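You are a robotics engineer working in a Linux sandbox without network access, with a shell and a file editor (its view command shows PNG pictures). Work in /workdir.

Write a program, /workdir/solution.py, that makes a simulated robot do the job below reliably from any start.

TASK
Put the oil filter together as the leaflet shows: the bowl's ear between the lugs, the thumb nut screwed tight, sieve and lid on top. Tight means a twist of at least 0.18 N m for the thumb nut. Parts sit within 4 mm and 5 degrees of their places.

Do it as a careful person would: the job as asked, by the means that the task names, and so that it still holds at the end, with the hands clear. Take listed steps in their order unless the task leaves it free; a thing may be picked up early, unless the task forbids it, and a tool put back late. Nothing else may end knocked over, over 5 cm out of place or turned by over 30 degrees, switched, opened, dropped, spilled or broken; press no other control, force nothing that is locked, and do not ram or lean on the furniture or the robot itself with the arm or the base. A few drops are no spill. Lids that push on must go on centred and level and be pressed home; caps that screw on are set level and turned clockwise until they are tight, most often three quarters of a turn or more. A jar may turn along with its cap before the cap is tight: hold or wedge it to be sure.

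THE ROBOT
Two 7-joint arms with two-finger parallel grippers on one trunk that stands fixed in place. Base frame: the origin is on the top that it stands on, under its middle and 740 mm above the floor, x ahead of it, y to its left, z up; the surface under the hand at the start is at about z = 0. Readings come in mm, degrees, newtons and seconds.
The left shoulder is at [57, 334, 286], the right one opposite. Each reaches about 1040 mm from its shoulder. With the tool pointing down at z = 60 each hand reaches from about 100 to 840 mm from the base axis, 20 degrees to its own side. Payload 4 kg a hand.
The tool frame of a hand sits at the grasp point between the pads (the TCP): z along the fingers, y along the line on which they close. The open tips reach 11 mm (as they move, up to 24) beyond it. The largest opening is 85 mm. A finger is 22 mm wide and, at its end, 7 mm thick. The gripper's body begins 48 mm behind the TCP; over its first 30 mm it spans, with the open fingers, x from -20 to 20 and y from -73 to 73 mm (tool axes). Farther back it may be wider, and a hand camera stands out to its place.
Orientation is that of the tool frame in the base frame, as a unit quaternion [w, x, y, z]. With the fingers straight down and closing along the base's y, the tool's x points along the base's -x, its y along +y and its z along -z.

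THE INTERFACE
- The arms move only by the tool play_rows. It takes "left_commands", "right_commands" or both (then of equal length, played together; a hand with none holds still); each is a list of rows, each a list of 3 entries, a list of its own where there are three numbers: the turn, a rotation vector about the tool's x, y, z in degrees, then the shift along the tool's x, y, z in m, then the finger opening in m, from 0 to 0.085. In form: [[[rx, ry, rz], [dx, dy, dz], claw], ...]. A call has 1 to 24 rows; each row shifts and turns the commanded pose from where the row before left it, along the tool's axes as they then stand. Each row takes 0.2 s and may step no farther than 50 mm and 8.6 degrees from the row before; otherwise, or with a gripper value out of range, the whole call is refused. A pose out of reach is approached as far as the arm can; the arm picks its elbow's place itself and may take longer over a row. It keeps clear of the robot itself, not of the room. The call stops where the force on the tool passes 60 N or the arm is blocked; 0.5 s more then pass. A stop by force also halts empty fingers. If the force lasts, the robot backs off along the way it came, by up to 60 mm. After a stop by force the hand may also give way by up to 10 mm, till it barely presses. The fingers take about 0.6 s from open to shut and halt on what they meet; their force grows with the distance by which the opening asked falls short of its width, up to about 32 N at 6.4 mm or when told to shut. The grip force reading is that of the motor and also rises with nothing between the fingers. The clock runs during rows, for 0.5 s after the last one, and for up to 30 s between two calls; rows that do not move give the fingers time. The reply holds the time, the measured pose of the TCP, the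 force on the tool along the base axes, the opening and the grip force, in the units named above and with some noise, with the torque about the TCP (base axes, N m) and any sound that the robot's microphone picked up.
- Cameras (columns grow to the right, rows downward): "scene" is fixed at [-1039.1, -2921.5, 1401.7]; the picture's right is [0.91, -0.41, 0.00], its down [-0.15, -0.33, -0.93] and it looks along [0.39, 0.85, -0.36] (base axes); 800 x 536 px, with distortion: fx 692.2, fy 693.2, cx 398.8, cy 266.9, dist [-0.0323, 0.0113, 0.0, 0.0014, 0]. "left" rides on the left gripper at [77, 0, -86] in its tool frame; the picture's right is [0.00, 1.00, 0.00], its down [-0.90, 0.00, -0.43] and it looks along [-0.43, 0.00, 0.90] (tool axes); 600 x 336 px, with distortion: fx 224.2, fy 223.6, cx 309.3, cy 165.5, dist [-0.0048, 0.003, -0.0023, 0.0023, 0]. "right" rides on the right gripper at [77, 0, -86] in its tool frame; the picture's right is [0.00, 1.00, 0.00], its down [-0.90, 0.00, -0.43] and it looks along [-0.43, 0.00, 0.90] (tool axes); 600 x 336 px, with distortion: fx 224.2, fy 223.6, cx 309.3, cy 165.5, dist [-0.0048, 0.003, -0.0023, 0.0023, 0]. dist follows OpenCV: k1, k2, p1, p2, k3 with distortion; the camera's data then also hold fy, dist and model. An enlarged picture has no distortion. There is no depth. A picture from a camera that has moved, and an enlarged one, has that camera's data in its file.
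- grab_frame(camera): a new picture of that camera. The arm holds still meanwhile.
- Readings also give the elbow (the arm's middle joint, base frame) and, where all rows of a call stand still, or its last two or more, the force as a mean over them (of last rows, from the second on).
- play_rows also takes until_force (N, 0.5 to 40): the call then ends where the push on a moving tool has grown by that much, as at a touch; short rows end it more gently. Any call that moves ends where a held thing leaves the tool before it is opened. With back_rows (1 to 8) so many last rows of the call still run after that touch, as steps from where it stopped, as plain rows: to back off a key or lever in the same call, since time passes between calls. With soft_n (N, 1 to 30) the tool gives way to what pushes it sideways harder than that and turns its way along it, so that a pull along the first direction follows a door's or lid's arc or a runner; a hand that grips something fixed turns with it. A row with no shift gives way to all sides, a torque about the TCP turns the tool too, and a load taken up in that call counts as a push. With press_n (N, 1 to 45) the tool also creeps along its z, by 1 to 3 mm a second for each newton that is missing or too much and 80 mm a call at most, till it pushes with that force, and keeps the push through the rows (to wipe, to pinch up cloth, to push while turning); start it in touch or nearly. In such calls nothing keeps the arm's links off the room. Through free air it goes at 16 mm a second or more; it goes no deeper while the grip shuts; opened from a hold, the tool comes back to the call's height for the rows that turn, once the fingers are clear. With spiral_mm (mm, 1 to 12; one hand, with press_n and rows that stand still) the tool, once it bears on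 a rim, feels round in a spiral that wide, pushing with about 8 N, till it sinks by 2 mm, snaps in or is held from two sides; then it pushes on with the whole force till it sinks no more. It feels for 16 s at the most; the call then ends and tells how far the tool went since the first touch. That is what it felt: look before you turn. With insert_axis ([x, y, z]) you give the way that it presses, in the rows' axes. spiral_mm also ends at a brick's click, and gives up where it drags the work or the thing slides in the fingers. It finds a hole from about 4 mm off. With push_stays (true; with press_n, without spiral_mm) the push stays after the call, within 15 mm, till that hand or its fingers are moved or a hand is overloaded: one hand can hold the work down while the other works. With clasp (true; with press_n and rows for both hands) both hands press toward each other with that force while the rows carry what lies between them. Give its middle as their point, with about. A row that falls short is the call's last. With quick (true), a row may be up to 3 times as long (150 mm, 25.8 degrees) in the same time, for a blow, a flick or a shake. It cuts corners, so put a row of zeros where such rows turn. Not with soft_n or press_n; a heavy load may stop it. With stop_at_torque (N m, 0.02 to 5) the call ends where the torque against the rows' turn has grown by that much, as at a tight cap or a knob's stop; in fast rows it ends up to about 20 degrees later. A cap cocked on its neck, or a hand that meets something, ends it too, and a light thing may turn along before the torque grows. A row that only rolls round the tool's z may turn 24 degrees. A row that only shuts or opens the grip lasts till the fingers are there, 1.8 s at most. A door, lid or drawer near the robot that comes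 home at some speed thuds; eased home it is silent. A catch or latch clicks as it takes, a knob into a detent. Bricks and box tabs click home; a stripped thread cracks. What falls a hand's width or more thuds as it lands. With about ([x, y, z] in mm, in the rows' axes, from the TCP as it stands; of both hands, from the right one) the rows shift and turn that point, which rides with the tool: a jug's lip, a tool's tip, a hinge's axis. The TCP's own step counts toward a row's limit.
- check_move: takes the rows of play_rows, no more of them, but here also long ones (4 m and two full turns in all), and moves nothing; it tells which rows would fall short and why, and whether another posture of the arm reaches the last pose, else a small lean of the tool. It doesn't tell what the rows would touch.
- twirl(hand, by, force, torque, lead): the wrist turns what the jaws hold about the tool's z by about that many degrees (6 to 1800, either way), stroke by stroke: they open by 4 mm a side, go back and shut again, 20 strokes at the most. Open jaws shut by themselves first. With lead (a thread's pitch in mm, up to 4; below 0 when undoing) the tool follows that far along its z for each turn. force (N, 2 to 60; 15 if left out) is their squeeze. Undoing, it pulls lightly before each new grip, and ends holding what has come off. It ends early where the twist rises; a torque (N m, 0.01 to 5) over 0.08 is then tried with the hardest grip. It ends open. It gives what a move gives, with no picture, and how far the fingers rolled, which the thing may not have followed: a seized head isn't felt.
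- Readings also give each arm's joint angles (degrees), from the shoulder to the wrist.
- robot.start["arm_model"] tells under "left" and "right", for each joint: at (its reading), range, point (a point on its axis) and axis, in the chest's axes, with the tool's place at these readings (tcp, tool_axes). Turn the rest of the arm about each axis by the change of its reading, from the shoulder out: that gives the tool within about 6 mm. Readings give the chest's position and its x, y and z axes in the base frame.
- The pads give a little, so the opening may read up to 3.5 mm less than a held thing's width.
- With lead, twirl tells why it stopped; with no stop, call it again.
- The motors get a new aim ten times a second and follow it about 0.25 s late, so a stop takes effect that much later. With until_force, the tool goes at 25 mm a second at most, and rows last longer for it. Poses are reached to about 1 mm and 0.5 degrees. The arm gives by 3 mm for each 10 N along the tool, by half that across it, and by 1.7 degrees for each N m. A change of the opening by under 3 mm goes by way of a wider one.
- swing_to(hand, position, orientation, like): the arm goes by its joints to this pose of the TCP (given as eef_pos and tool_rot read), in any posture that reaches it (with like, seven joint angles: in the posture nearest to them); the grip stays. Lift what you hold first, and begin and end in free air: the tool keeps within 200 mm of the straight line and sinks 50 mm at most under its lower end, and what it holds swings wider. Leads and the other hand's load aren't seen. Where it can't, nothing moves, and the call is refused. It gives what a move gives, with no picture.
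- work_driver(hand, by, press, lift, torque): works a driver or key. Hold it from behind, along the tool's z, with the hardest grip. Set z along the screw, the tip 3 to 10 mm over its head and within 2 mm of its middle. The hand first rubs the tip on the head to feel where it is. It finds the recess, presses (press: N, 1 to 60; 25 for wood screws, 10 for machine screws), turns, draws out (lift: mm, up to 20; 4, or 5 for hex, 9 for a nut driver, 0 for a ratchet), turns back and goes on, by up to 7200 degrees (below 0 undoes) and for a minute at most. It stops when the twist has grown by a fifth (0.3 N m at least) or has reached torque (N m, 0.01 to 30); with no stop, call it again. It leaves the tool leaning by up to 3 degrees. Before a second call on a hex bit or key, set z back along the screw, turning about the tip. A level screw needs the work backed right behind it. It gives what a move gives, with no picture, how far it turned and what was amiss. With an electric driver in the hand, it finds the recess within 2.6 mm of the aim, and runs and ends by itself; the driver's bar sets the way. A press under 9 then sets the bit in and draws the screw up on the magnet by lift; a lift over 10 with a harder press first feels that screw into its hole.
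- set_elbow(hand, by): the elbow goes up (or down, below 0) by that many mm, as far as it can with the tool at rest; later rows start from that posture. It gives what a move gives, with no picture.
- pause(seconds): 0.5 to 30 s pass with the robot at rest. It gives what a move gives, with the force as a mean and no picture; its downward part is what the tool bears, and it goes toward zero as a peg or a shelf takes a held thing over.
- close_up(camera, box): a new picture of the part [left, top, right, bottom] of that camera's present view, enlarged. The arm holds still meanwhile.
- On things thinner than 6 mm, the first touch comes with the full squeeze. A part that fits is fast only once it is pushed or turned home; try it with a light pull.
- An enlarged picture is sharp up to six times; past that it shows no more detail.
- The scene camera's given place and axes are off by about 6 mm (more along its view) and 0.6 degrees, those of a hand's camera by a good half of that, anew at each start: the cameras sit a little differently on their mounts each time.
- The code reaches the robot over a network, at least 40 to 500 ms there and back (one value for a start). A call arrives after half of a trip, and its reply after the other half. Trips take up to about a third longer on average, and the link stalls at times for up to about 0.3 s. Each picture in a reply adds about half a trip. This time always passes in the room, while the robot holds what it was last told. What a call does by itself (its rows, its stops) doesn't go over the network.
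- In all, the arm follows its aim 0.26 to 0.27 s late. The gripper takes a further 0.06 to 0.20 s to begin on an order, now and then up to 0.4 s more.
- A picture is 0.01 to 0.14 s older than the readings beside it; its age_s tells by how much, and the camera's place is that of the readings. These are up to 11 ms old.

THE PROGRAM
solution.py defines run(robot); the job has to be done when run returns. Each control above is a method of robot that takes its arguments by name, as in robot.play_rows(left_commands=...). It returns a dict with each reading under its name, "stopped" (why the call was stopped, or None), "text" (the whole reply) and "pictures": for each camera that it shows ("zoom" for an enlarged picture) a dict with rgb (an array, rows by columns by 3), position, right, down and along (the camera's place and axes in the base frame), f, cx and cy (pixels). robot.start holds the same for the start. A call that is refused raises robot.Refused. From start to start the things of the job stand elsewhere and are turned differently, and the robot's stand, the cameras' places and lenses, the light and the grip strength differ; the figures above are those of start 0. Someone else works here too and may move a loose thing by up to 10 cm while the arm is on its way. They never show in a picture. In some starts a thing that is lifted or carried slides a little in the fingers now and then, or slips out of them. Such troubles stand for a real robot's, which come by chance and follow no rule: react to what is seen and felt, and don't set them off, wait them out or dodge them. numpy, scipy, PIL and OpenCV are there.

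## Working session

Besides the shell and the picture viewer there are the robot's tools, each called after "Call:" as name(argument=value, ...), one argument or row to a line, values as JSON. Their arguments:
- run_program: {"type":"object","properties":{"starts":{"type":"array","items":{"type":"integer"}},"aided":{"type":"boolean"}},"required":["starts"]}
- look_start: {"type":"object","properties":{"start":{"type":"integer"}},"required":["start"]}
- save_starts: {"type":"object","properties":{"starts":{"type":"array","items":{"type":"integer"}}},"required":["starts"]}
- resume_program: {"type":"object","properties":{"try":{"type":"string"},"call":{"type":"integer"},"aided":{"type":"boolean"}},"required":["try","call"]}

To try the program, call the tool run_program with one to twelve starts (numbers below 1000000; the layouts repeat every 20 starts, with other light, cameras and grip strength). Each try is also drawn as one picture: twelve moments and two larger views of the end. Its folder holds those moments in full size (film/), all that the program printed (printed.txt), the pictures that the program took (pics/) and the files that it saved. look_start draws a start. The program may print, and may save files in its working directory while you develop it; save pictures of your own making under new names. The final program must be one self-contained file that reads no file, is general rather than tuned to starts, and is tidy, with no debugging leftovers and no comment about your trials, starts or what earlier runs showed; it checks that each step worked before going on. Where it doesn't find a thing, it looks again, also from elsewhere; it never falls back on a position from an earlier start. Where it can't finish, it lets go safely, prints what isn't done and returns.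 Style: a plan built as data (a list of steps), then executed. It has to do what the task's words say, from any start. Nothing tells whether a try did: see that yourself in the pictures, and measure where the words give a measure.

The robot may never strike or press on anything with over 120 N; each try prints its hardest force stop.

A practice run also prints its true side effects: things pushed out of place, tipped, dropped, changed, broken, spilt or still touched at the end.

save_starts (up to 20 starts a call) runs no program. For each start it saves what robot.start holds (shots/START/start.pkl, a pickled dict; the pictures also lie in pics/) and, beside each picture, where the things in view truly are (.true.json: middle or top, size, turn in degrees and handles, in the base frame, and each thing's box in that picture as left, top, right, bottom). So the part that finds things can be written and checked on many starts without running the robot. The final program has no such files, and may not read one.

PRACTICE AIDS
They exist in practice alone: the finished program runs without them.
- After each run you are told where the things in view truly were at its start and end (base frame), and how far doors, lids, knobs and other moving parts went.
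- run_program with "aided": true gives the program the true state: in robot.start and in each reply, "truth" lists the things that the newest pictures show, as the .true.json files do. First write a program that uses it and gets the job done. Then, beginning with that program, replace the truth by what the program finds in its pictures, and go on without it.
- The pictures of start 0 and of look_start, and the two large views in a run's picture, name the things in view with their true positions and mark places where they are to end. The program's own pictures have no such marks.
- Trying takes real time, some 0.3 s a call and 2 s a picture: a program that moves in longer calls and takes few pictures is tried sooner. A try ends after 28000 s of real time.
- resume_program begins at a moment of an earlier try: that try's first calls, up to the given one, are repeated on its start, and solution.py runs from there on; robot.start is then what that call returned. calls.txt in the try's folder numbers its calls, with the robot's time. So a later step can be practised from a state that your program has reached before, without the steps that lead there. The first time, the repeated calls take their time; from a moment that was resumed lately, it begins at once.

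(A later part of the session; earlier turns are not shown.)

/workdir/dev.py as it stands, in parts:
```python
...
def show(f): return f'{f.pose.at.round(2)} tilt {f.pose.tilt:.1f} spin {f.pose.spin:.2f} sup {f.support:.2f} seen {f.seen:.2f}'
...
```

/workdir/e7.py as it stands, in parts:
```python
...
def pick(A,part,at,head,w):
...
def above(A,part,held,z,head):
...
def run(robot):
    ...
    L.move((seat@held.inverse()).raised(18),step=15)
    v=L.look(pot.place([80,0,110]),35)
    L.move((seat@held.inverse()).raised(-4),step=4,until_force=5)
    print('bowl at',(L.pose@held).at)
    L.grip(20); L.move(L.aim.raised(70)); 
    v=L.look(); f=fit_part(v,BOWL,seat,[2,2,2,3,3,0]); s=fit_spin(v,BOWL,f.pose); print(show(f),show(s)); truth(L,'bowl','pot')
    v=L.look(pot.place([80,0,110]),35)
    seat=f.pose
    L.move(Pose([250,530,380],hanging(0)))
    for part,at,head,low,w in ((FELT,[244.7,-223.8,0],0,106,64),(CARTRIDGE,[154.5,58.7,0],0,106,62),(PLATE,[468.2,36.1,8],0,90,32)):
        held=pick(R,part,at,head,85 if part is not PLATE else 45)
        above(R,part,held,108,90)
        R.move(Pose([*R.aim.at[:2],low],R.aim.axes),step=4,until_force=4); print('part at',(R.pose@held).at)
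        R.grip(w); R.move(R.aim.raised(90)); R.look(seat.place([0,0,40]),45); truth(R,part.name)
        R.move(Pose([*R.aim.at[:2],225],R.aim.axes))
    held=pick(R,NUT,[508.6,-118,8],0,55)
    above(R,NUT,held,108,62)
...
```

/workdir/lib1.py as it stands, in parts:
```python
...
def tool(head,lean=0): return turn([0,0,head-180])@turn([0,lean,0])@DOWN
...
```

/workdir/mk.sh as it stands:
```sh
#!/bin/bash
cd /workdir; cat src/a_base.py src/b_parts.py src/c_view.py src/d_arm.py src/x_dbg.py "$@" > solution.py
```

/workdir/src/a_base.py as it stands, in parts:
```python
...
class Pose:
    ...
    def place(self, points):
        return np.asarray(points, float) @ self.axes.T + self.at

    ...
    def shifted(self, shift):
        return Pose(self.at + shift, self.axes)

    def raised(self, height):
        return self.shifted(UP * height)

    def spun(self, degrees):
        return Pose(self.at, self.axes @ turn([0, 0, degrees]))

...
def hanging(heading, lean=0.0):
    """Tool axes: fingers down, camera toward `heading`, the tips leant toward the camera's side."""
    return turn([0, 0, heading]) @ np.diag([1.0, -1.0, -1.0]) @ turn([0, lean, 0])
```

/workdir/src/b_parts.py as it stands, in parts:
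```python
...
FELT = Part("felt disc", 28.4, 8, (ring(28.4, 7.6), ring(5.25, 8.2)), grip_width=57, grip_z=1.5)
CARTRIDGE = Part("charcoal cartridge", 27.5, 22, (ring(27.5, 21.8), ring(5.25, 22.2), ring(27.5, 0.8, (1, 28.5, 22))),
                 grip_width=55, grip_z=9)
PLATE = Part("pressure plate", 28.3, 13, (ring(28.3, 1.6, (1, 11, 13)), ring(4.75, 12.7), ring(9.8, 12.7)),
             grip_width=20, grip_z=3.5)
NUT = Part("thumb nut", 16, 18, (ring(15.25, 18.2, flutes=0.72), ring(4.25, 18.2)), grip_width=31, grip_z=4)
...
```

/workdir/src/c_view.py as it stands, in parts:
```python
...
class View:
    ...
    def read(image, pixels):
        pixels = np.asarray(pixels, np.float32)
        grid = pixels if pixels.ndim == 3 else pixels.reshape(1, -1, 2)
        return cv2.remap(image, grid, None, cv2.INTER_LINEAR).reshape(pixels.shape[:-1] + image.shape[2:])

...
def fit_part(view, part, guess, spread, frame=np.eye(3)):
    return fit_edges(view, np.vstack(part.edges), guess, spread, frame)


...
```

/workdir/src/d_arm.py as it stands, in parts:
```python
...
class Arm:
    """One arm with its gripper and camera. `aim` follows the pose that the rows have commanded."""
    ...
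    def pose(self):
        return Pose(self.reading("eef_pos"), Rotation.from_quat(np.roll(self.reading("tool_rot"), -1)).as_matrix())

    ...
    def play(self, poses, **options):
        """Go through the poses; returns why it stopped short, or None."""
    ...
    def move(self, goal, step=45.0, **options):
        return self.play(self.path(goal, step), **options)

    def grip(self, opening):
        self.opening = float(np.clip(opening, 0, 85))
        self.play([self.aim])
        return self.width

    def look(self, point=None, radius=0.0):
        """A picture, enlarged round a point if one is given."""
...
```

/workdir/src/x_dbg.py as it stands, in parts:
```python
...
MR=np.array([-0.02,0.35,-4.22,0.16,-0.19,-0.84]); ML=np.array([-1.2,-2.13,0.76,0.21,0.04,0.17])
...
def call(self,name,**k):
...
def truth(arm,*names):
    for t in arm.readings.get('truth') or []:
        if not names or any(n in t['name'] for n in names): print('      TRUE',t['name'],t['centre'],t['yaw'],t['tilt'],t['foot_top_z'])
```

View /workdir/v/a.png

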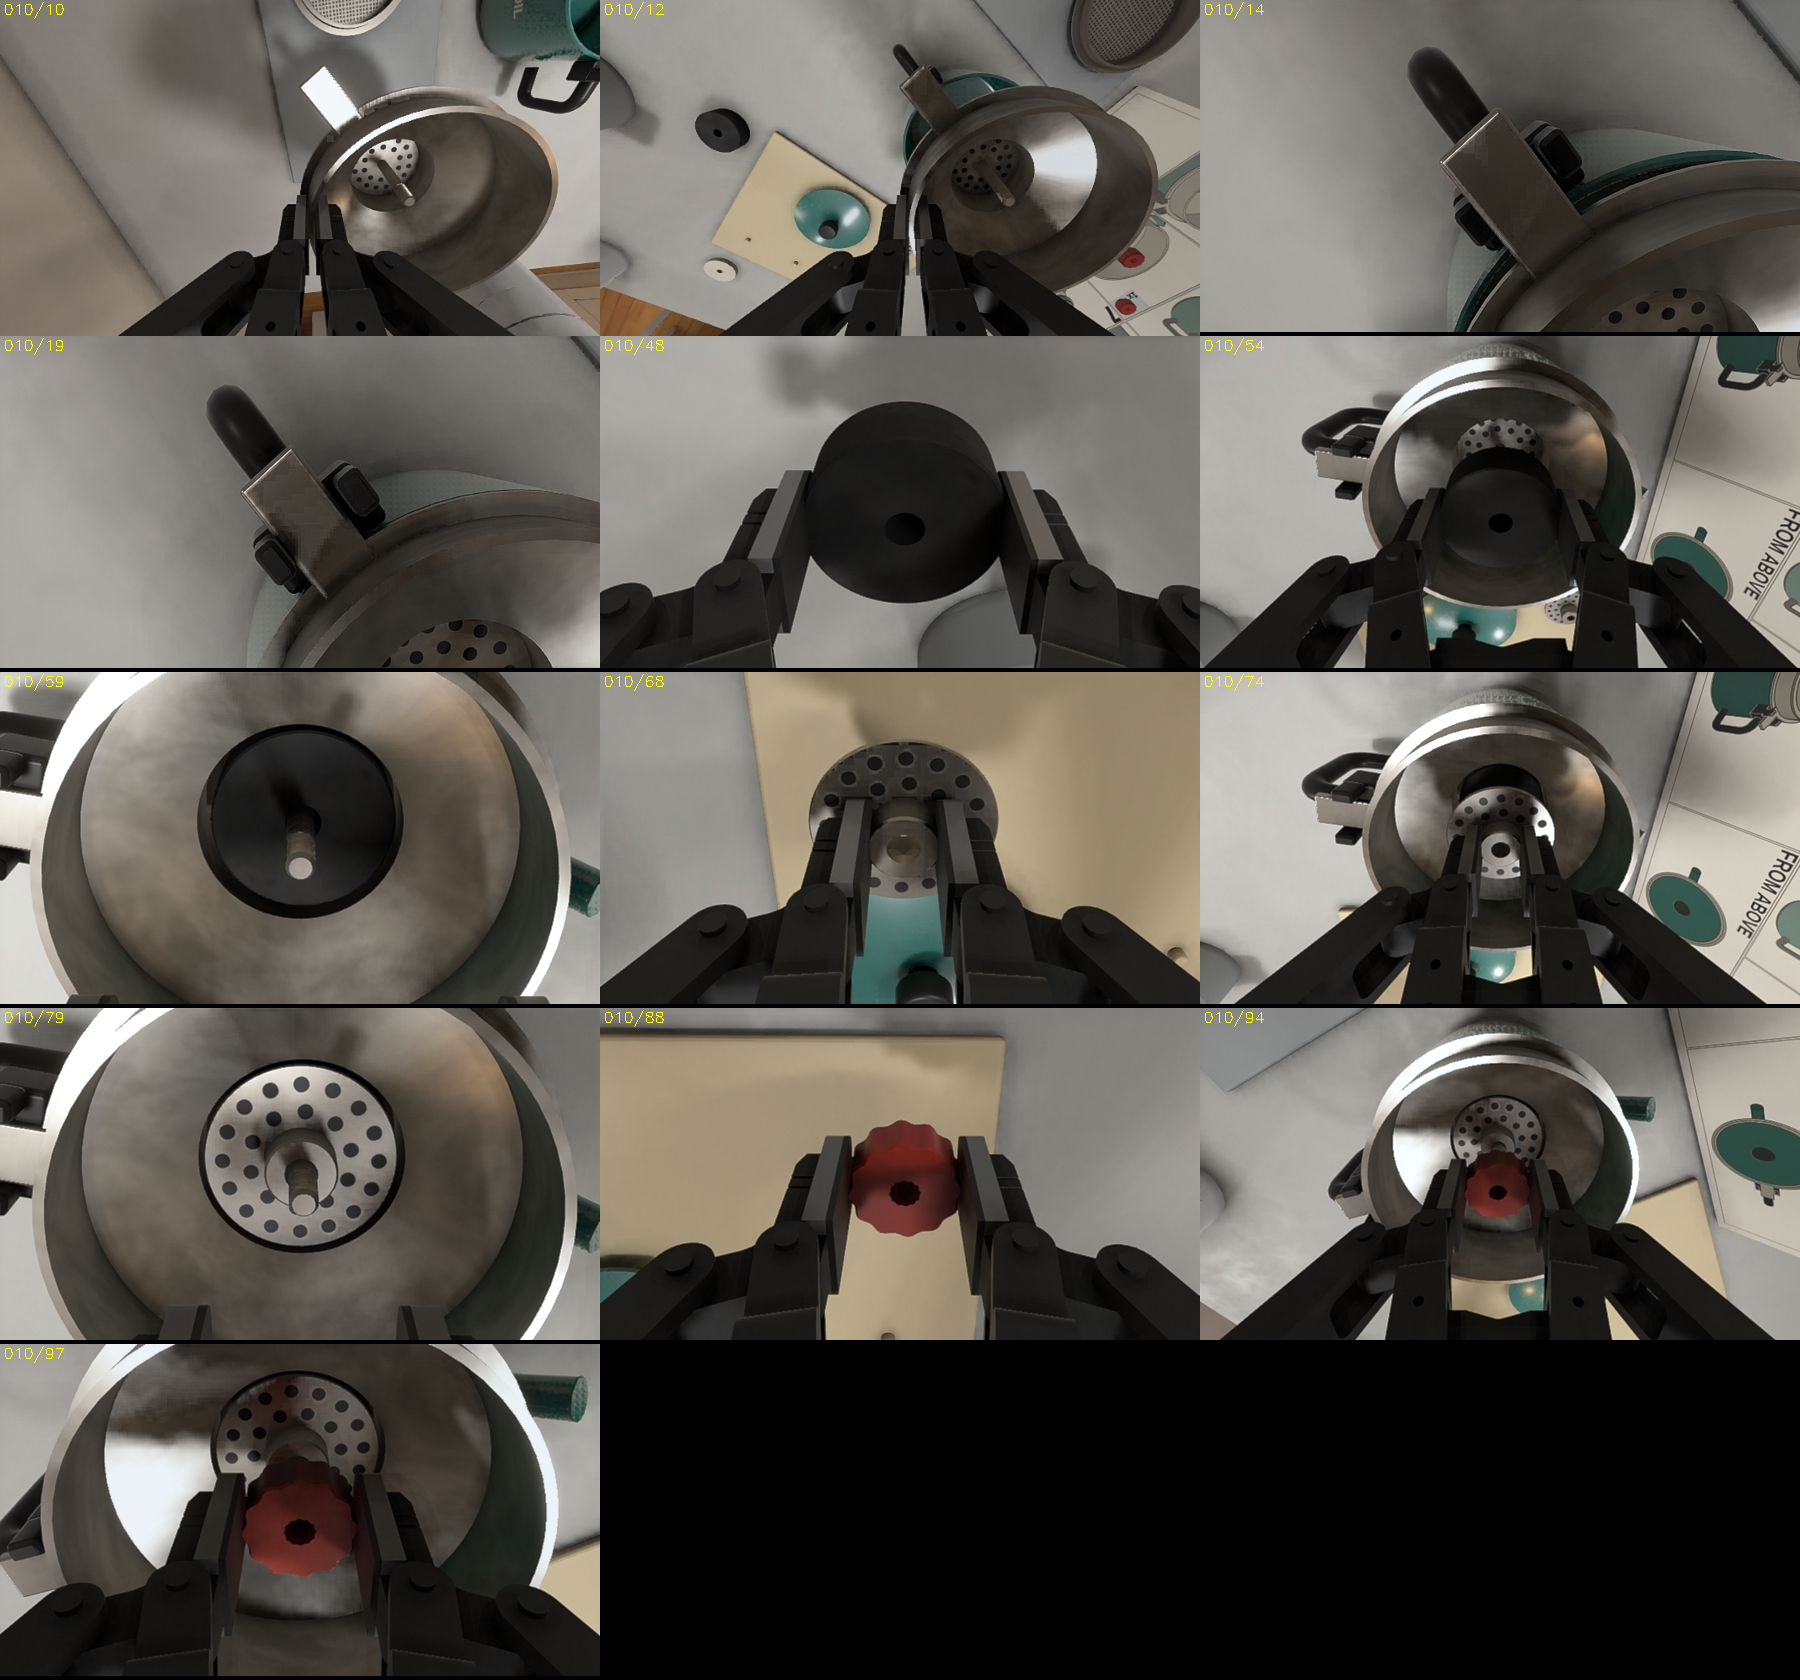

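```bash
cd /workdir && python3 - <<'E'
s=open('e7.py').read()
a=s.index("    L.move(Pose([250,530,380],hanging(0)))")
s=s[:a]+'''    R.move(Pose([450,-550,380],hanging(0)))
    L.move(Pose([*L.aim.at[:2],240],L.aim.axes))
    for A,part,at,head,low,w in ((L,FELT,[244.7,-223.8,0],-40,105,64),(R,CARTRIDGE,[154.5,58.7,0],0,106,62),(R,PLATE,[468.2,36.1,8],0,90,32)):
        held=pick(A,part,at,head,85 if part is not PLATE else 45)
        above(A,part,held,108,30)
        A.move(Pose([*A.aim.at[:2],low],A.aim.axes),step=4,until_force=4); print('part at',(A.pose@held).at)
        A.grip(w); A.move(A.aim.raised(90)); A.look(seat.place([0,0,40]),45); truth(A,part.name)
        A.move(Pose([*A.aim.at[:2],225],A.aim.axes))
        if A is L: L.move(Pose([250,530,380],hanging(0)))
    held=pick(R,NUT,[508.6,-118,8],0,55)
    above(R,NUT,held,108,62)
    R.move(R.aim.raised(-25),step=2,until_force=4); print('part at',(R.pose@held).at); R.look(seat.place([0,0,60]),45); truth(R,'nut','pot')
    for k in range(3):
        r=R.call('twirl',hand='right',by=360,force=15,torque=0.25,lead=1.25); print(r['text'])
        R.look(seat.place([0,0,60]),45); truth(R,'nut','pot','bowl','plate')
'''
open('e7.py','w').write(s)
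E
./mk.sh e7.py
```

```text
(no output)
```

Call:
run_program(
  starts=[0],
  aided=true,
)

```text
start 0: the program ran to its end; ended at 270 s after 106 calls; force stops 0; side effects: none; picture: runs/011_start0/film.png
truly, at the start (base frame, mm): oil pot middle [373.0, 264.0, 56.0], turned 169.0 degrees; strainer bowl middle [288.0, 480.0, 49.0], turned 31.0 degrees; felt disc middle [244.0, -224.0, 4.0], turned -48.0 degrees; charcoal cartridge middle [154.0, 59.0, 11.0], turned -141.0 degrees; pressure plate middle [467.0, 36.0, 15.0], turned 74.0 degrees; crumb sieve middle [442.0, 470.0, 21.0], turned -91.0 degrees; oil pot lid middle [345.0, 24.0, 27.0], turned -90.0 degrees; thumb nut middle [508.0, -118.0, 17.0], turned -70.0 degrees; oil filter leaflet middle [630.0, 234.0, 133.0], turned -90.0 degrees; grey prep board middle [354.0, 472.0, 4.0], turned -91.0 degrees; beige prep board middle [365.0, -31.0, 7.0], turned -90.0 degrees
truly, at the end (base frame, mm): oil pot middle [373.0, 264.0, 56.0], turned 169.0 degrees; strainer bowl middle [373.0, 264.0, 85.0], turned 168.0 degrees; felt disc middle [386.0, 263.0, 52.0], turned 31.0 degrees; charcoal cartridge middle [164.0, 56.0, 11.0], turned -144.0 degrees; pressure plate middle [386.0, 262.0, 63.0], turned 96.0 degrees; crumb sieve middle [442.0, 470.0, 21.0], turned -91.0 degrees; oil pot lid middle [345.0, 24.0, 27.0], turned -90.0 degrees; thumb nut middle [386.0, 262.0, 104.0], turned 4.0 degrees; oil filter leaflet middle [630.0, 234.0, 133.0], turned -90.0 degrees; grey prep board middle [354.0, 472.0, 4.0], turned -91.0 degrees; beige prep board middle [365.0, -31.0, 7.0], turned -90.0 degrees
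] J7 -5.0 
      t: 234.0 |  {}
t: 234.0
left_eef_pos: [248.9, 529.4, 380.9]
left_tool_rot: [0.0, 1.0, 0.003, 0.001]
left_wrist_force: [0.1, -0.2, -0.5]
left_mean force: [-0.09, -0.1, -0.04]
left_wrist_torque: [0.01, -0.03, -0.01]
left_width: 64.5
left_gripper_force: 0.1
left_joint angles: [-37.2, -5.7, 8.6, 98.3, 0.7, 87.3, 45.4]
left_elbow: [25.8, 311.9, 703.4]
right_eef_pos: [383.6, 262.0, 131.4]
right_tool_rot: [0.027, 0.857, 0.514, 0.019]
right_wrist_force: [0.7, -1.0, -0.2]
right_mean force: [0.2, 0.05, 0.1]
right_wrist_torque: [0.03, 0.01, 0.01]
right_width: 47.2
right_gripper_force: 0.0
right_joint angles: [60.3, 60.3, -9.0, 40.3, 11.8, 79.8, -5.0]
right_elbow: [244.2, -18.3, 495.4]
chest position: [-0.0, 0.0, 286.0]
chest axes: [[1.0, 0.0, 0.0], [0.0, 1.0, 0.0], [0.0, 0.0, 1.0]]
fingers rolled: 360.0
strokes: 4
  #104 r picture
      TRUE oil pot [373.0, 264.0, 56.0] 169.0 0 [0.0, 112.0]
      TRUE strainer bowl [371.0, 264.0, 85.0] 168.0 0 [44.0, 126.0]
      TRUE pressure plate [385.0, 261.0, 63.0] 96.0 0 [56.0, 69.0]
      TRUE oil pot lid [345.0, 24.0, 27.0] -90.0 0 [8.0, 45.0]
      TRUE thumb nut [385.0, 261.0, 105.0] -13.0 0 [96.0, 114.0]
  #105 r twirl t=269.6 pos [381.7 263.9 137.1] w 0.1 F [ 0.3 -0.5  0.5] T [ 0.   -0.02 -0.03] J7 13.9 STOP the grip shut on nothing
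      t: 269.6 |  {}
t: 269.6
left_eef_pos: [248.9, 529.4, 380.9]
left_tool_rot: [0.0, 1.0, 0.003, 0.001]
left_wrist_force: [0.1, -0.1, -1.0]
left_mean force: [-0.07, 0.0, -0.01]
left_wrist_torque: [-0.02, 0.0, -0.02]
left_width: 64.5
left_gripper_force: 0.1
left_joint angles: [-37.1, -5.7, 8.6, 98.3, 0.7, 87.3, 45.4]
left_elbow: [25.8, 311.9, 703.4]
right_eef_pos: [381.7, 263.9, 137.1]
right_tool_rot: [0.038, 0.754, 0.655, 0.02]
right_wrist_force: [0.3, -0.5, 0.5]
right_mean force: [-3.44, 0.72, 5.26]
right_wrist_torque: [0.0, -0.02, -0.03]
right_width: 0.1
right_gripper_force: 25.9
right_joint angles: [60.7, 60.0, -10.0, 40.0, 13.7, 80.3, 13.9]
right_elbow: [242.2, -16.8, 496.5]
chest position: [-0.0, 0.0, 286.0]
chest axes: [[1.0, 0.0, 0.0], [0.0, 1.0, 0.0], [0.0, 0.0, 1.0]]
fingers rolled: 340.0
strokes: 3
stopped: the grip shut on nothing
  #106 r picture
      TRUE oil pot [373.0, 264.0, 56.0] 169.0 0 [0.0, 112.0]
      TRUE strainer bowl [373.0, 264.0, 85.0] 168.0 0 [44.0, 126.0]
      TRUE pressure plate [386.0, 262.0, 63.0] 96.0 0 [56.0, 69.0]
      TRUE oil pot lid [345.0, 24.0, 27.0] -90.0 0 [8.0, 45.0]
      TRUE thumb nut [386.0, 262.0, 104.0] 4.0 0 [95.0, 113.0]
```

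```bash
cd /workdir && grep -v -E '^(left_|right_|chest|t:)' runs/011_start0/printed.txt | sed -n 30,190p | cut -c1-150
```

```text
  #19 l picture
  #20 r play_rows t=40.5 pos [ 450.7 -549.7  378.2] w 85.1 F [ 0.8 -0.6 -0.1] T [-0.01  0.01  0.  ] J7 41.2 
  #21 l play_rows t=41.5 pos [338.9 223.6 239.7] w 20.1 F [ 0.2 -0.2 -0.1] T [ 0.01  0.   -0.02] J7 -151.2 
  #22 l play_rows t=47.2 pos [ 249.4 -206.2  225. ] w 84.8 F [0.  0.9 0.2] T [ 0.   -0.03  0.  ] J7 -53.8 
  #23 l play_rows t=48.2 pos [ 246.5 -224.4  223. ] w 84.8 F [ 0.4 -0.5 -0.7] T [0.04 0.   0.01] J7 -48.6 
  #24 l play_rows t=49.8 pos [ 247.2 -224.8   75.5] w 84.8 F [-0.4 -0.9  0.4] T [-0.03 -0.01 -0.02] J7 -53.5 
  #25 l picture
felt disc [ 2.4500e+02 -2.2372e+02  8.0000e-02] tilt 0.3 spin -0.00 sup 0.97 seen 1.00
      TRUE felt disc [244.0, -224.0, 4.0] -48.0 0 [0.0, 8.0]
off [ 0.72  0.55 -0.54]
  #26 l play_rows t=51.4 pos [ 247.8 -224.5   45.9] w 84.8 F [1.  0.4 0.6] T [ 0.01 -0.02 -0.02] J7 -55.1 
  #27 l play_rows t=53.2 pos [ 247.4 -224.1   20.6] w 84.8 F [-0.8  0.   0.3] T [0.   0.02 0.  ] J7 -55.7 
  #28 l play_rows t=55.2 pos [ 247.2 -224.2   20.6] w 56.1 F [-0.7  0.5  0.1] T [0.01 0.   0.01] J7 -55.8 
  #29 l play_rows t=56.4 pos [ 247.  -223.9   80.2] w 56.1 F [ 0.1 -0.3 -0.6] T [ 0.   -0.01  0.  ] J7 -53.6 
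  #30 l picture
felt disc [ 245.83 -222.73   60.49] tilt 1.1 spin 0.49 sup 0.98 seen 0.81
held vs plan [-1.63  1.13  1.47] [-1.09  0.72 -0.49]
      TRUE felt disc [245.0, -223.0, 64.0] -46.0 1 [59.0, 69.0]
  #31 l play_rows t=58.6 pos [ 245.  -223.7  224.1] w 56.1 F [ 0.1 -0.2 -0.2] T [0.01 0.04 0.01] J7 -49.2 
  #32 l play_rows t=62.0 pos [386.6 264.3 225.5] w 56.1 F [ 0.5 -0.5 -0.5] T [ 0.    0.03 -0.01] J7 -49.1 
  #33 l play_rows t=63.2 pos [386.2 263.9 152.5] w 54.4 F [-0.4  0.7  0.2] T [-0.01 -0.03  0.02] J7 -54.9 
  #34 l picture
felt disc [385.3  264.16 133.11] tilt 0.3 spin 69.79 sup 0.98 seen 0.78
strainer bowl [385.82 262.28  44.1 ] tilt 0.3 spin 169.20 sup 0.92 seen 0.61
err [  1.29  -1.39 -25.55] own [  0.51  -1.88 -25.11]
  #35 l play_rows t=65.7 pos [387.5 262.1 127.4] w 54.4 F [ 0.1  0.3 -0.7] T [ 0.02 -0.01  0.  ] J7 -57.3 
  #36 l picture
felt disc [386.9  262.   107.55] tilt 0.2 spin 69.79 sup 0.94 seen 0.78
strainer bowl [385.57 262.3   44.45] tilt 0.3 spin 169.20 sup 0.86 seen 0.51
err [-0.62  0.79 -0.09] own [-1.33  0.29  0.45]
  #37 l play_rows t=68.0 pos [387.2 263.7 127.6] w 54.4 F [-0.2 -0.5  0.7] T [ 0.01 -0.02  0.02] J7 -57.1 
  #38 l play_rows t=70.0 pos [387.3 263.  105.6] w 54.4 F [-0.1  0.2  0.3] T [-0.02  0.    0.  ] J7 -59.1 
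part at [385.57085068 262.26737306  86.06920588]
  #39 l play_rows t=71.7 pos [387.2 263.1 105.6] w 64.5 F [ 0.1 -0.1 -0.3] T [-0.02 -0.05 -0.01] J7 -59.1 
  #40 l play_rows t=72.9 pos [387.1 262.7 196.8] w 64.5 F [-0.7  0.   0.4] T [-0.02  0.05  0.02] J7 -51.4 
  #41 l picture
      TRUE felt disc [386.0, 263.0, 52.0] 32.0 0 [48.0, 56.0]
  #42 l play_rows t=74.3 pos [386.7 262.4 226.5] w 64.5 F [ 0.7 -0.1 -0.3] T [-0.02  0.01  0.02] J7 -49.4 
  #43 l play_rows t=77.7 pos [248.8 529.4 381. ] w 64.5 F [ 0.2 -0.8 -0.3] T [0.01 0.01 0.02] J7 45.4 
  #44 r play_rows t=81.8 pos [153.2  57.8 223. ] w 85.1 F [ 0.  -0.3 -0.7] T [-0.01  0.01  0.03] J7 -81.0 
  #45 r play_rows t=83.4 pos [153.6  57.4  83.3] w 85.1 F [-0.2  0.5  0. ] T [-0.02  0.    0.  ] J7 -84.4 
  #46 r picture
charcoal cartridge [ 1.5478e+02  5.8660e+01 -1.1000e-01] tilt 0.5 spin 0.00 sup 0.83 seen 0.76
      TRUE charcoal cartridge [154.0, 59.0, 11.0] -141.0 0 [0.0, 22.0]
off [ 1.06 -0.48  0.24]
  #47 r play_rows t=85.1 pos [153.4  57.6  53.7] w 85.1 F [ 0.5 -0.7 -0.2] T [-0.02  0.    0.01] J7 -85.3 
  #48 r play_rows t=86.9 pos [153.3  58.4  28.7] w 85.1 F [0.  0.4 0.1] T [0.02 0.03 0.02] J7 -85.9 
  #49 r play_rows t=88.8 pos [153.2  58.3  28.9] w 52.9 F [ 0.1 -0.5  1. ] T [ 0.02 -0.01  0.  ] J7 -85.9 
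  #50 r play_rows t=90.0 pos [153.1  58.5  89.2] w 41.6 F [0.8 0.5 0.7] T [-0.01  0.02 -0.01] J7 -84.0 
  #51 r picture
charcoal cartridge [148.28  59.56  60.56] tilt 3.4 spin 0.24 sup 0.16 seen 0.51
held vs plan [-5.27  1.71  0.1 ] [-2.32 -2.65 -0.18]
      TRUE charcoal cartridge [164.0, 56.0, 11.0] -144.0 0 [0.0, 22.0]
  #52 r play_rows t=91.8 pos [153.7  59.7  90.3] w 0.1 F [0.5 1.4 1.4] T [-0.14  0.02  0.01] J7 -83.9 STOP stopped in row 1 (right hand): the held thi
  #53 r play_rows t=94.7 pos [391.3 262.1 221.5] w 0.1 F [0.4 0.3 0.3] T [ 0.    0.   -0.01] J7 -32.1 
  #54 r play_rows t=95.9 pos [391.4 261.6 158.3] w 0.1 F [-0.2 -0.1  0. ] T [-0.03 -0.02 -0.02] J7 -33.3 
  #55 r picture
charcoal cartridge [386.04 255.85 138.17] tilt 3.3 spin 29.71 sup 0.42 seen 0.27
strainer bowl [386.15 261.74  44.96] tilt 0.3 spin 169.20 sup 0.88 seen 0.56
err [  0.99   1.61 -21.96] own [  0.11   5.89 -30.17]
  #56 r play_rows t=99.2 pos [392.1 262.7 137. ] w 0.1 F [ 0.3 -0.2 -0.4] T [ 0.01  0.01 -0.03] J7 -33.4 
  #57 r picture
charcoal cartridge [387.1  264.63 107.76] tilt 1.5 spin 29.76 sup 0.41 seen 0.38
strainer bowl [386.   261.59  44.72] tilt 0.3 spin 169.20 sup 0.90 seen 0.48
err [ 0.34  0.38 -0.55] own [-1.1  -3.04  0.24]
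  #58 r play_rows t=102.3 pos [392.9 263.4 136.3] w 0.1 F [1.4 0.1 0.7] T [ 0.03 -0.04  0.01] J7 -33.3 
  #59 r play_rows t=104.1 pos [393.1 263.2 127.4] w 0.1 F [-0.1  0.4  1.8] T [-0.03 -0.05  0.  ] J7 -33.4 STOP stopped in row 5 (right hand): the forc
part at [385.91179085 262.23336692  98.87835285]
  #60 r play_rows t=105.7 pos [393.1 263.3 127.3] w 62.5 F [-0.8 -0.6  0.2] T [ 0.04 -0.02  0.01] J7 -33.4 
  #61 r play_rows t=107.0 pos [394.3 264.1 216.9] w 62.5 F [-0.3 -1.1  0.4] T [-0.01  0.    0.  ] J7 -31.7 
  #62 r picture
      TRUE charcoal cartridge [164.0, 56.0, 11.0] -144.0 0 [0.0, 22.0]
  #63 r play_rows t=108.4 pos [393.3 263.4 224.7] w 62.5 F [-0.1  0.8 -0.6] T [0.02 0.03 0.02] J7 -31.5 
  #64 r play_rows t=111.0 pos [467.9  36.  225.4] w 45.4 F [0.9 0.4 0. ] T [0.01 0.01 0.  ] J7 -45.8 
  #65 r play_rows t=112.4 pos [468.5  37.   91.8] w 45.3 F [ 0.5 -0.1  0.6] T [-0.01  0.01 -0.02] J7 -47.7 
  #66 r picture
pressure plate [468.01  35.51   9.44] tilt 0.6 spin 0.00 sup 0.93 seen 1.00
      TRUE pressure plate [467.0, 36.0, 15.0] 74.0 0 [8.0, 21.0]
off [ 0.01 -0.85 -0.09]
  #67 r play_rows t=114.5 pos [467.9  36.7  61.4] w 45.3 F [-1.  -1.1 -0.9] T [-0.01  0.    0.01] J7 -47.9 
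  #68 r play_rows t=116.2 pos [468.   36.4  35.3] w 45.3 F [0.3 0.2 0.5] T [-0.01  0.    0.  ] J7 -48.1 
  #69 r play_rows t=118.2 pos [468.3  36.3  36. ] w 19.6 F [ 0.1 -0.9 -0.4] T [ 0.02 -0.03  0.  ] J7 -48.1 
  #70 r play_rows t=119.4 pos [467.6  36.7  96.9] w 19.6 F [ 0.4 -0.7 -0.4] T [0.02 0.   0.  ] J7 -47.4 
  #71 r picture
pressure plate [468.67  36.14  70.81] tilt 0.9 spin 0.20 sup 0.94 seen 0.69
held vs plan [ 0.42 -0.36  1.97] [ 0.78 -0.63 -0.2 ]
      TRUE pressure plate [467.0, 37.0, 75.0] 67.0 0 [69.0, 82.0]
  #72 r play_rows t=122.3 pos [467.4  37.  226. ] w 19.6 F [-0.3 -0.7 -0.5] T [-0.01  0.02 -0.01] J7 -45.9 
  #73 r play_rows t=125.2 pos [385.1 263.5 224.9] w 19.6 F [0.4 0.4 0.3] T [-0.01  0.   -0.04] J7 -33.4 
  #74 r play_rows t=126.4 pos [385.3 263.5 159.1] w 19.6 F [0.7 0.  0.1] T [-0.02 -0.06  0.04] J7 -35.0 
  #75 r picture
pressure plate [386.38 262.08 133.42] tilt 0.8 spin 29.86 sup 0.90 seen 0.68
strainer bowl [385.9  262.05  44.87] tilt 0.3 spin 169.20 sup 0.92 seen 0.60
err [ -0.33  -0.14 -25.41] own [ -0.48  -0.04 -25.42]
  #76 r play_rows t=129.8 pos [384.8 263.  133.4] w 19.6 F [ 0.4 -0.5 -0.2] T [ 0.02  0.   -0.03] J7 -35.4 
  #77 r picture
pressure plate [386.43 262.57 108.84] tilt 0.5 spin 29.88 sup 0.75 seen 0.68
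strainer bowl [386.02 261.98  44.76] tilt 0.3 spin 169.20 sup 0.87 seen 0.47
err [ 0.17 -0.09 -0.11] own [-0.41 -0.59 -0.84]
  #78 r play_rows t=132.4 pos [384.9 263.  133.5] w 19.6 F [ 0.2  0.4 -0.3] T [-0.01  0.01  0.  ] J7 -35.4 
  #79 r play_rows t=135.4 pos [384.5 262.5  90.2] w 19.6 F [ 0.1 -0.1 -0.6] T [-0.03  0.03  0.01] J7 -36.7 
part at [385.03284878 261.86270069  64.4729933 ]
  #80 r play_rows t=136.6 pos [384.4 262.6  90.3] w 31.5 F [0.  0.4 0. ] T [-0.01  0.03  0.01] J7 -36.7 
  #81 r play_rows t=137.8 pos [383.5 262.6 180.2] w 31.5 F [ 0.2  1.4 -0.7] T [-0.01  0.02  0.01] J7 -35.2 
  #82 r picture
      TRUE pressure plate [384.0, 262.0, 63.0] 97.0 0 [56.0, 69.0]
  #83 r play_rows t=139.2 pos [382.9 262.7 224.7] w 31.5 F [-0.3 -0.4 -1.1] T [-0.01  0.    0.  ] J7 -33.9 
  #84 r play_rows t=142.7 pos [ 508.  -116.1  227.7] w 55.5 F [-0.2 -0.6  0.4] T [ 0.02  0.03 -0.02] J7 -29.0 
  #85 r play_rows t=144.9 pos [ 508.5 -117.    91.6] w 55.5 F [ 0.   0.4 -0.5] T [ 0.    0.05 -0.01] J7 -31.4 
  #86 r picture
thumb nut [ 509.34 -118.23    8.95] tilt 0.7 spin 5.34 sup 0.91 seen 1.00
      TRUE thumb nut [508.0, -118.0, 17.0] -70.0 0 [8.0, 26.0]
off [ 0.4  -0.49  0.52]
  #87 r play_rows t=146.8 pos [ 508.3 -117.5   61.3] w 55.5 F [ 0.1 -0.2 -0.2] T [-0.03  0.   -0.01] J7 -31.7 
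  #88 r play_rows t=148.7 pos [ 508.  -117.    35.7] w 55.5 F [ 0.6 -0.2  0.1] T [ 0.   -0.01 -0.03] J7 -32.1 
  #89 r play_rows t=150.6 pos [ 508.1 -117.3   35.6] w 31.7 F [0.5 0.3 0.4] T [-0.04  0.    0.01] J7 -32.1 
  #90 r play_rows t=152.6 pos [ 509.1 -116.8   94.9] w 31.7 F [ 0.5 -0.4 -0.4] T [-0.02 -0.02 -0.01] J7 -31.1 
  #91 r picture
thumb nut [ 510.67 -117.37   68.19] tilt 2.4 spin 4.30 sup 0.83 seen 0.75
held vs plan [ 1.06 -0.07  0.53] [ 2.49 -0.14 -0.17]
      TRUE thumb nut [509.0, -117.0, 77.0] -71.0 2 [67.0, 86.0]
  #92 r play_rows t=154.7 pos [ 509.7 -116.7  225.1] w 31.7 F [-0.4  0.6 -1. ] T [0.03 0.02 0.02] J7 -29.3 
  #93 r play_rows t=157.5 pos [383.8 261.9 225.9] w 31.7 F [ 0.1 -0.2  0.1] T [ 0.    0.02 -0.01] J7 -3.8 
  #94 r play_rows t=158.7 pos [383.3 262.7 159.9] w 31.7 F [-0.2  0.5  0.2] T [ 0.02 -0.02  0.01] J7 -6.3 
  #95 r picture
thumb nut [384.08 260.42 130.61] tilt 0.7 spin 65.87 sup 0.90 seen 0.76
strainer bowl [384.9  262.13  44.98] tilt 0.3 spin 169.20 sup 0.92 seen 0.66
err [ -0.07  -0.28 -24.88] own [  0.82   1.71 -22.61]
  #96 r play_rows t=161.1 pos [383.6 262.7 134.7] w 31.7 F [-0.7 -0.3  0.2] T [-0.01 -0.05  0.  ] J7 -6.8 
  #97 r picture
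thumb nut [385.31 262.23 107.35] tilt 1.4 spin 66.21 sup 0.81 seen 0.75
strainer bowl [385.07 262.13  45.04] tilt 0.3 spin 169.20 sup 0.91 seen 0.52
err [-0.64 -0.56 -0.28] own [-0.25 -0.1   0.65]
  #98 r play_rows t=163.5 pos [383.6 262.7 134.6] w 31.7 F [-0.2 -1.2 -0.7] T [0.02 0.01 0.02] J7 -6.8 
  #99 r play_rows t=165.8 pos [383.4 263.1 125.8] w 31.7 F [-0.5 -0.8  0.1] T [0.11 0.11 0.  ] J7 -7.2 STOP stopped in row 8 (right hand): the force o
part at [384.8168333  263.51137264  98.8535434 ]
  #100 r picture
      TRUE oil pot [373.0, 264.0, 56.0] 169.0 0 [0.0, 112.0]
      TRUE oil pot lid [345.0, 24.0, 27.0] -90.0 0 [8.0, 45.0]
      TRUE thumb nut [384.0, 263.0, 107.0] -9.0 0 [98.0, 116.0]
  #101 r twirl t=200.0 pos [382.8 261.6 129.6] w 47.2 F [-0.5 -0.1  0.5] T [0.01 0.04 0.  ] J7 -5.5 
      t: 200.0 |  {}
fingers rolled: 360.0
strokes: 4
  #102 r picture
      TRUE oil pot [373.0, 264.0, 56.0] 169.0 0 [0.0, 112.0]
      TRUE strainer bowl [371.0, 264.0, 85.0] 168.0 0 [44.0, 126.0]
      TRUE pressure plate [383.0, 261.0, 63.0] 96.0 0 [56.0, 69.0]
      TRUE oil pot lid [345.0, 24.0, 27.0] -90.0 0 [8.0, 45.0]
      TRUE thumb nut [384.0, 261.0, 106.0] -12.0 0 [97.0, 115.0]
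  #103 r twirl t=234.0 pos [383.6 262.  131.4] w 47.2 F [ 0.7 -1.  -0.2] T [0.03 0.01 0.01] J7 -5.0 
      t: 234.0 |  {}
fingers rolled: 360.0
strokes: 4
  #104 r picture
      TRUE oil pot [373.0, 264.0, 56.0] 169.0 0 [0.0, 112.0]
      TRUE strainer bowl [371.0, 264.0, 85.0] 168.0 0 [44.0, 126.0]
      TRUE pressure plate [385.0, 261.0, 63.0] 96.0 0 [56.0, 69.0]
      TRUE oil pot lid [345.0, 24.0, 27.0] -90.0 0 [8.0, 45.0]
      TRUE thumb nut [385.0, 261.0, 105.0] -13.0 0 [96.0, 114.0]
  #105 r twirl t=269.6 pos [381.7 263.9 137.1] w 0.1 F [ 0.3 -0.5  0.5] T [ 0.   -0.02 -0.03] J7 13.9 STOP the grip shut on nothing
```

```bash
cd /workdir && cat > e8.py <<'E'
def run(robot):
    st=dict(robot.start)
    if 'right_eef_pos' not in st: st.update(robot.pause(seconds=0.5))
    R=Arm(robot,'right',st); R.mount=MR; R.opening=0
    def roll(total,step,**k):
        n=int(np.ceil(abs(total)/step)); a=R.aim
        return R.play([a.spun(total*(i+1)/n) for i in range(n)],**k)
    print(roll(150,20,stop_at_torque=0.1)); R.grip(48)
    for k in range(18):
        print(roll(-290,23)); 
        v=R.look(R.pose.at-[0,0,20],70); f=fit_part(v,NUT,Pose(R.pose.at-[0,0,28]),[2,2,2,0,0,10]); print(show(f), 'tool',v.tool.at.round(2),round(180-v.tool.tilt,2)); truth(R,'nut','oil pot')
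        e=f.pose.at+[0,0,26]-v.tool.at
        R.play([R.aim.shifted(e)])
        R.grip(0); r=roll(290,15,stop_at_torque=0.1); print(r)
        if r: break
        R.grip(48)
    R.look(R.pose.at-[0,0,20],70); truth(R,'nut','oil pot')
E
./mk.sh e8.py
```

```text
(no output)
```

Call:
resume_program(
  try="010_start0",
  call=96,
  aided=true,
)

```text
start 0: the program crashed; ended at 172 s after 3 calls; force stops 0; side effects: none; picture: runs/012_start0/film.png
truly, at the start (base frame, mm): oil pot middle [373.0, 264.0, 56.0], turned 169.0 degrees; strainer bowl middle [288.0, 480.0, 49.0], turned 31.0 degrees; felt disc middle [244.0, -224.0, 4.0], turned -48.0 degrees; charcoal cartridge middle [154.0, 59.0, 11.0], turned -141.0 degrees; pressure plate middle [467.0, 36.0, 15.0], turned 74.0 degrees; crumb sieve middle [442.0, 470.0, 21.0], turned -91.0 degrees; oil pot lid middle [345.0, 24.0, 27.0], turned -90.0 degrees; thumb nut middle [508.0, -118.0, 17.0], turned -70.0 degrees; oil filter leaflet middle [630.0, 234.0, 133.0], turned -90.0 degrees; grey prep board middle [354.0, 472.0, 4.0], turned -91.0 degrees; beige prep board middle [365.0, -31.0, 7.0], turned -90.0 degrees
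truly, at the end (base frame, mm): oil pot middle [373.0, 264.0, 56.0], turned 169.0 degrees; strainer bowl middle [371.0, 265.0, 85.0], turned 170.0 degrees; felt disc middle [244.0, -224.0, 4.0], turned -48.0 degrees; charcoal cartridge middle [398.0, 255.0, 94.0], turned -117.0 degrees; pressure plate middle [467.0, 36.0, 15.0], turned 74.0 degrees; crumb sieve middle [442.0, 470.0, 21.0], turned -91.0 degrees; oil pot lid middle [345.0, 24.0, 27.0], turned -90.0 degrees; thumb nut middle [508.0, -118.0, 17.0], turned -70.0 degrees; oil filter leaflet middle [630.0, 234.0, 133.0], turned -90.0 degrees; grey prep board middle [354.0, 472.0, 4.0], turned -91.0 degrees; beige prep board middle [365.0, -31.0, 7.0], turned -90.0 degrees
  #1 r play_rows t=164.7 pos [386.8 262.7 155.9] w 0.1 F [ 1.  -0.5  0.1] T [0.04 0.02 0.02] J7 -129.8 
None
  #2 r play_rows t=166.1 pos [386.9 262.7 156.9] w 47.9 F [-0.5  0.5 -0.6] T [-0.02 -0.03  0.01] J7 -129.6 
  #3 r play_rows t=171.9 pos [387.1 262.5 156.4] w 47.9 F [ 0.   0.2 -0.3] T [ 0.    0.03 -0.01] J7 154.4 
None
Traceback (most recent call last):
  File "solution.py", line 483, in run
    v=R.look(R.pose.at-[0,0,20],70); f=fit_part(v,NUT,Pose(R.pose.at-[0,0,28]),[2,2,2,0,0,10]); print(show(f), 'tool',v.tool.at.round(2),round(180-v.tool.tilt,2)); truth(R,'nut','oil pot')
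  File "solution.py", line 445, in look
    lens = self.robot.start["pictures"][self.side]
           ~~~~~~~~~~~~~~~~~~~~~~~~~~~~^^^^^^^^^^^
KeyError: 'right'
```

```bash
cd /workdir && python3 - <<'E'
s=open('e7.py').read()
a=s.index("    for A,part,at,head,low,w in")
s=s[:a]+'''    def where(A,part):
        A.look()
        for t in A.readings['truth']:
            if t['name']==part.name: return [t['centre'][0]+.5,t['centre'][1],round(t['foot_top_z'][0]/8)*8]
    for A,part,at,head,low,w in ((L,FELT,[244.7,-223.8,0],-40,105,64),(R,CARTRIDGE,[154.5,58.7,0],0,106,62),(R,PLATE,[468.2,36.1,8],0,100,32),(R,NUT,[508.6,-118,8],0,0,0)):
        for k in range(3):
            held=pick(A,part,at,head,{PLATE:45,NUT:55}.get(part,85))
            if A.width>part.grip_width-5: break
            A.grip(85); at=where(A,part)
        above(A,part,held,108,30 if part is not NUT else 62)
        if part is NUT: break
        A.move(Pose([*A.aim.at[:2],low],A.aim.axes),step=4,until_force=4); print('part at',(A.pose@held).at)
        A.grip(w); A.move(A.aim.raised(90)); A.look(seat.place([0,0,40]),45); truth(A,part.name)
        A.move(Pose([*A.aim.at[:2],225],A.aim.axes))
        if A is L: L.move(Pose([250,530,380],hanging(0)))
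    R.move(R.aim.raised(-25),step=2,until_force=4); print('part at',(R.pose@held).at); R.look(seat.place([0,0,60]),45); truth(R,'nut','pot')
    print('=====SCREW')
    def roll(total,step,**k):
        n=int(np.ceil(abs(total)/step)); a=R.aim
        return R.play([a.spun(total*(i+1)/n) for i in range(n)],**k)
    print(roll(150,20,stop_at_torque=0.1)); R.grip(48)
    for k in range(12):
        print(roll(-290,23)); 
        v=R.look(R.pose.at-[0,0,20],70); f=fit_part(v,NUT,Pose(R.pose.at-[0,0,28]),[2,2,2,0,0,10]); print(show(f), 'tool',v.tool.at.round(2),round(180-v.tool.tilt,2)); truth(R,'nut','oil pot')
        e=f.pose.at+[0,0,26]-v.tool.at
        R.play([R.aim.shifted(e)])
        R.grip(0); r=roll(290,15,stop_at_torque=0.1); print(r)
        if r: break
        R.grip(48)
    R.look(R.pose.at-[0,0,20],70); truth(R,'nut','oil pot')
    for k in range(14):
        roll(4,4); R.look(R.pose.at-[0,0,20],70); truth(R,'nut','oil pot','bowl')
'''
open('e9.py','w').write(s)
E
./mk.sh e9.py
```

```text
(no output)
```

Call:
run_program(
  starts=[0],
  aided=true,
)

```text
start 0: the program ran to its end; ended at 382 s after 202 calls; force stops 0; side effects: none; picture: runs/013_start0/film.png
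truly, at the start (base frame, mm): oil pot middle [373.0, 264.0, 56.0], turned 169.0 degrees; strainer bowl middle [288.0, 480.0, 49.0], turned 31.0 degrees; felt disc middle [244.0, -224.0, 4.0], turned -48.0 degrees; charcoal cartridge middle [154.0, 59.0, 11.0], turned -141.0 degrees; pressure plate middle [467.0, 36.0, 15.0], turned 74.0 degrees; crumb sieve middle [442.0, 470.0, 21.0], turned -91.0 degrees; oil pot lid middle [345.0, 24.0, 27.0], turned -90.0 degrees; thumb nut middle [508.0, -118.0, 17.0], turned -70.0 degrees; oil filter leaflet middle [630.0, 234.0, 133.0], turned -90.0 degrees; grey prep board middle [354.0, 472.0, 4.0], turned -91.0 degrees; beige prep board middle [365.0, -31.0, 7.0], turned -90.0 degrees
truly, at the end (base frame, mm): oil pot middle [373.0, 264.0, 56.0], turned 169.0 degrees; strainer bowl middle [288.0, 523.0, 49.0], turned 39.0 degrees; felt disc middle [405.0, 263.0, 11.0], turned 32.0 degrees; charcoal cartridge middle [399.0, 267.0, 26.0], turned -119.0 degrees; pressure plate middle [457.0, 74.0, 15.0], turned 73.0 degrees; crumb sieve middle [442.0, 470.0, 21.0], turned -91.0 degrees; oil pot lid middle [345.0, 24.0, 27.0], turned -90.0 degrees; thumb nut middle [396.0, 272.0, 46.0], turned -165.0 degrees; oil filter leaflet middle [630.0, 234.0, 133.0], turned -90.0 degrees; grey prep board middle [354.0, 472.0, 4.0], turned -91.0 degrees; beige prep board middle [365.0, -31.0, 7.0], turned -90.0 degrees
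 56.0] 169.0 0 [0.0, 112.0]
      TRUE strainer bowl [288.0, 523.0, 49.0] 39.0 0 [8.0, 90.0]
      TRUE oil pot lid [345.0, 24.0, 27.0] -90.0 0 [8.0, 45.0]
      TRUE thumb nut [396.0, 272.0, 46.0] -165.0 0 [37.0, 55.0]
  #191 r play_rows t=373.4 pos [405.  270.4  92.5] w 47.9 F [-0.1  0.5  0.3] T [ 0.01 -0.03  0.  ] J7 -165.2 
  #192 r picture
      TRUE oil pot [373.0, 264.0, 56.0] 169.0 0 [0.0, 112.0]
      TRUE strainer bowl [288.0, 523.0, 49.0] 39.0 0 [8.0, 90.0]
      TRUE oil pot lid [345.0, 24.0, 27.0] -90.0 0 [8.0, 45.0]
      TRUE thumb nut [396.0, 272.0, 46.0] -165.0 0 [37.0, 55.0]
  #193 r play_rows t=375.6 pos [405.5 269.8  92.3] w 47.9 F [ 0.3  0.5 -0.1] T [ 0.    0.03 -0.01] J7 -169.2 
  #194 r picture
      TRUE oil pot [373.0, 264.0, 56.0] 169.0 0 [0.0, 112.0]
      TRUE strainer bowl [288.0, 523.0, 49.0] 39.0 0 [8.0, 90.0]
      TRUE oil pot lid [345.0, 24.0, 27.0] -90.0 0 [8.0, 45.0]
      TRUE thumb nut [396.0, 272.0, 46.0] -165.0 0 [37.0, 55.0]
  #195 r play_rows t=377.0 pos [405.2 269.8  91.9] w 47.9 F [-0.6  0.5  0. ] T [ 0.01 -0.01 -0.01] J7 -172.7 
  #196 r picture
      TRUE oil pot [373.0, 264.0, 56.0] 169.0 0 [0.0, 112.0]
      TRUE strainer bowl [288.0, 523.0, 49.0] 39.0 0 [8.0, 90.0]
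      TRUE oil pot lid [345.0, 24.0, 27.0] -90.0 0 [8.0, 45.0]
      TRUE thumb nut [396.0, 272.0, 46.0] -165.0 0 [37.0, 55.0]
  #197 r play_rows t=378.3 pos [405.  269.7  92. ] w 47.9 F [-0.2 -0.1 -0.8] T [ 0.06 -0.03  0.  ] J7 -175.6 
  #198 r picture
      TRUE oil pot [373.0, 264.0, 56.0] 169.0 0 [0.0, 112.0]
      TRUE strainer bowl [288.0, 523.0, 49.0] 39.0 0 [8.0, 90.0]
      TRUE oil pot lid [345.0, 24.0, 27.0] -90.0 0 [8.0, 45.0]
      TRUE thumb nut [396.0, 272.0, 46.0] -165.0 0 [37.0, 55.0]
  #199 r play_rows t=379.8 pos [404.4 270.5  91.2] w 47.9 F [ 0.3 -0.4 -0.6] T [-0.02 -0.05  0.02] J7 -175.3 
  #200 r picture
      TRUE oil pot [373.0, 264.0, 56.0] 169.0 0 [0.0, 112.0]
      TRUE strainer bowl [288.0, 523.0, 49.0] 39.0 0 [8.0, 90.0]
      TRUE oil pot lid [345.0, 24.0, 27.0] -90.0 0 [8.0, 45.0]
      TRUE thumb nut [396.0, 272.0, 46.0] -165.0 0 [37.0, 55.0]
  #201 r play_rows t=381.2 pos [404.1 270.1  92. ] w 47.9 F [-0.4  0.6 -0.3] T [-0.03  0.    0.  ] J7 -175.5 
  #202 r picture
      TRUE oil pot [373.0, 264.0, 56.0] 169.0 0 [0.0, 112.0]
      TRUE strainer bowl [288.0, 523.0, 49.0] 39.0 0 [8.0, 90.0]
      TRUE oil pot lid [345.0, 24.0, 27.0] -90.0 0 [8.0, 45.0]
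      TRUE thumb nut [396.0, 272.0, 46.0] -165.0 0 [37.0, 55.0]
```

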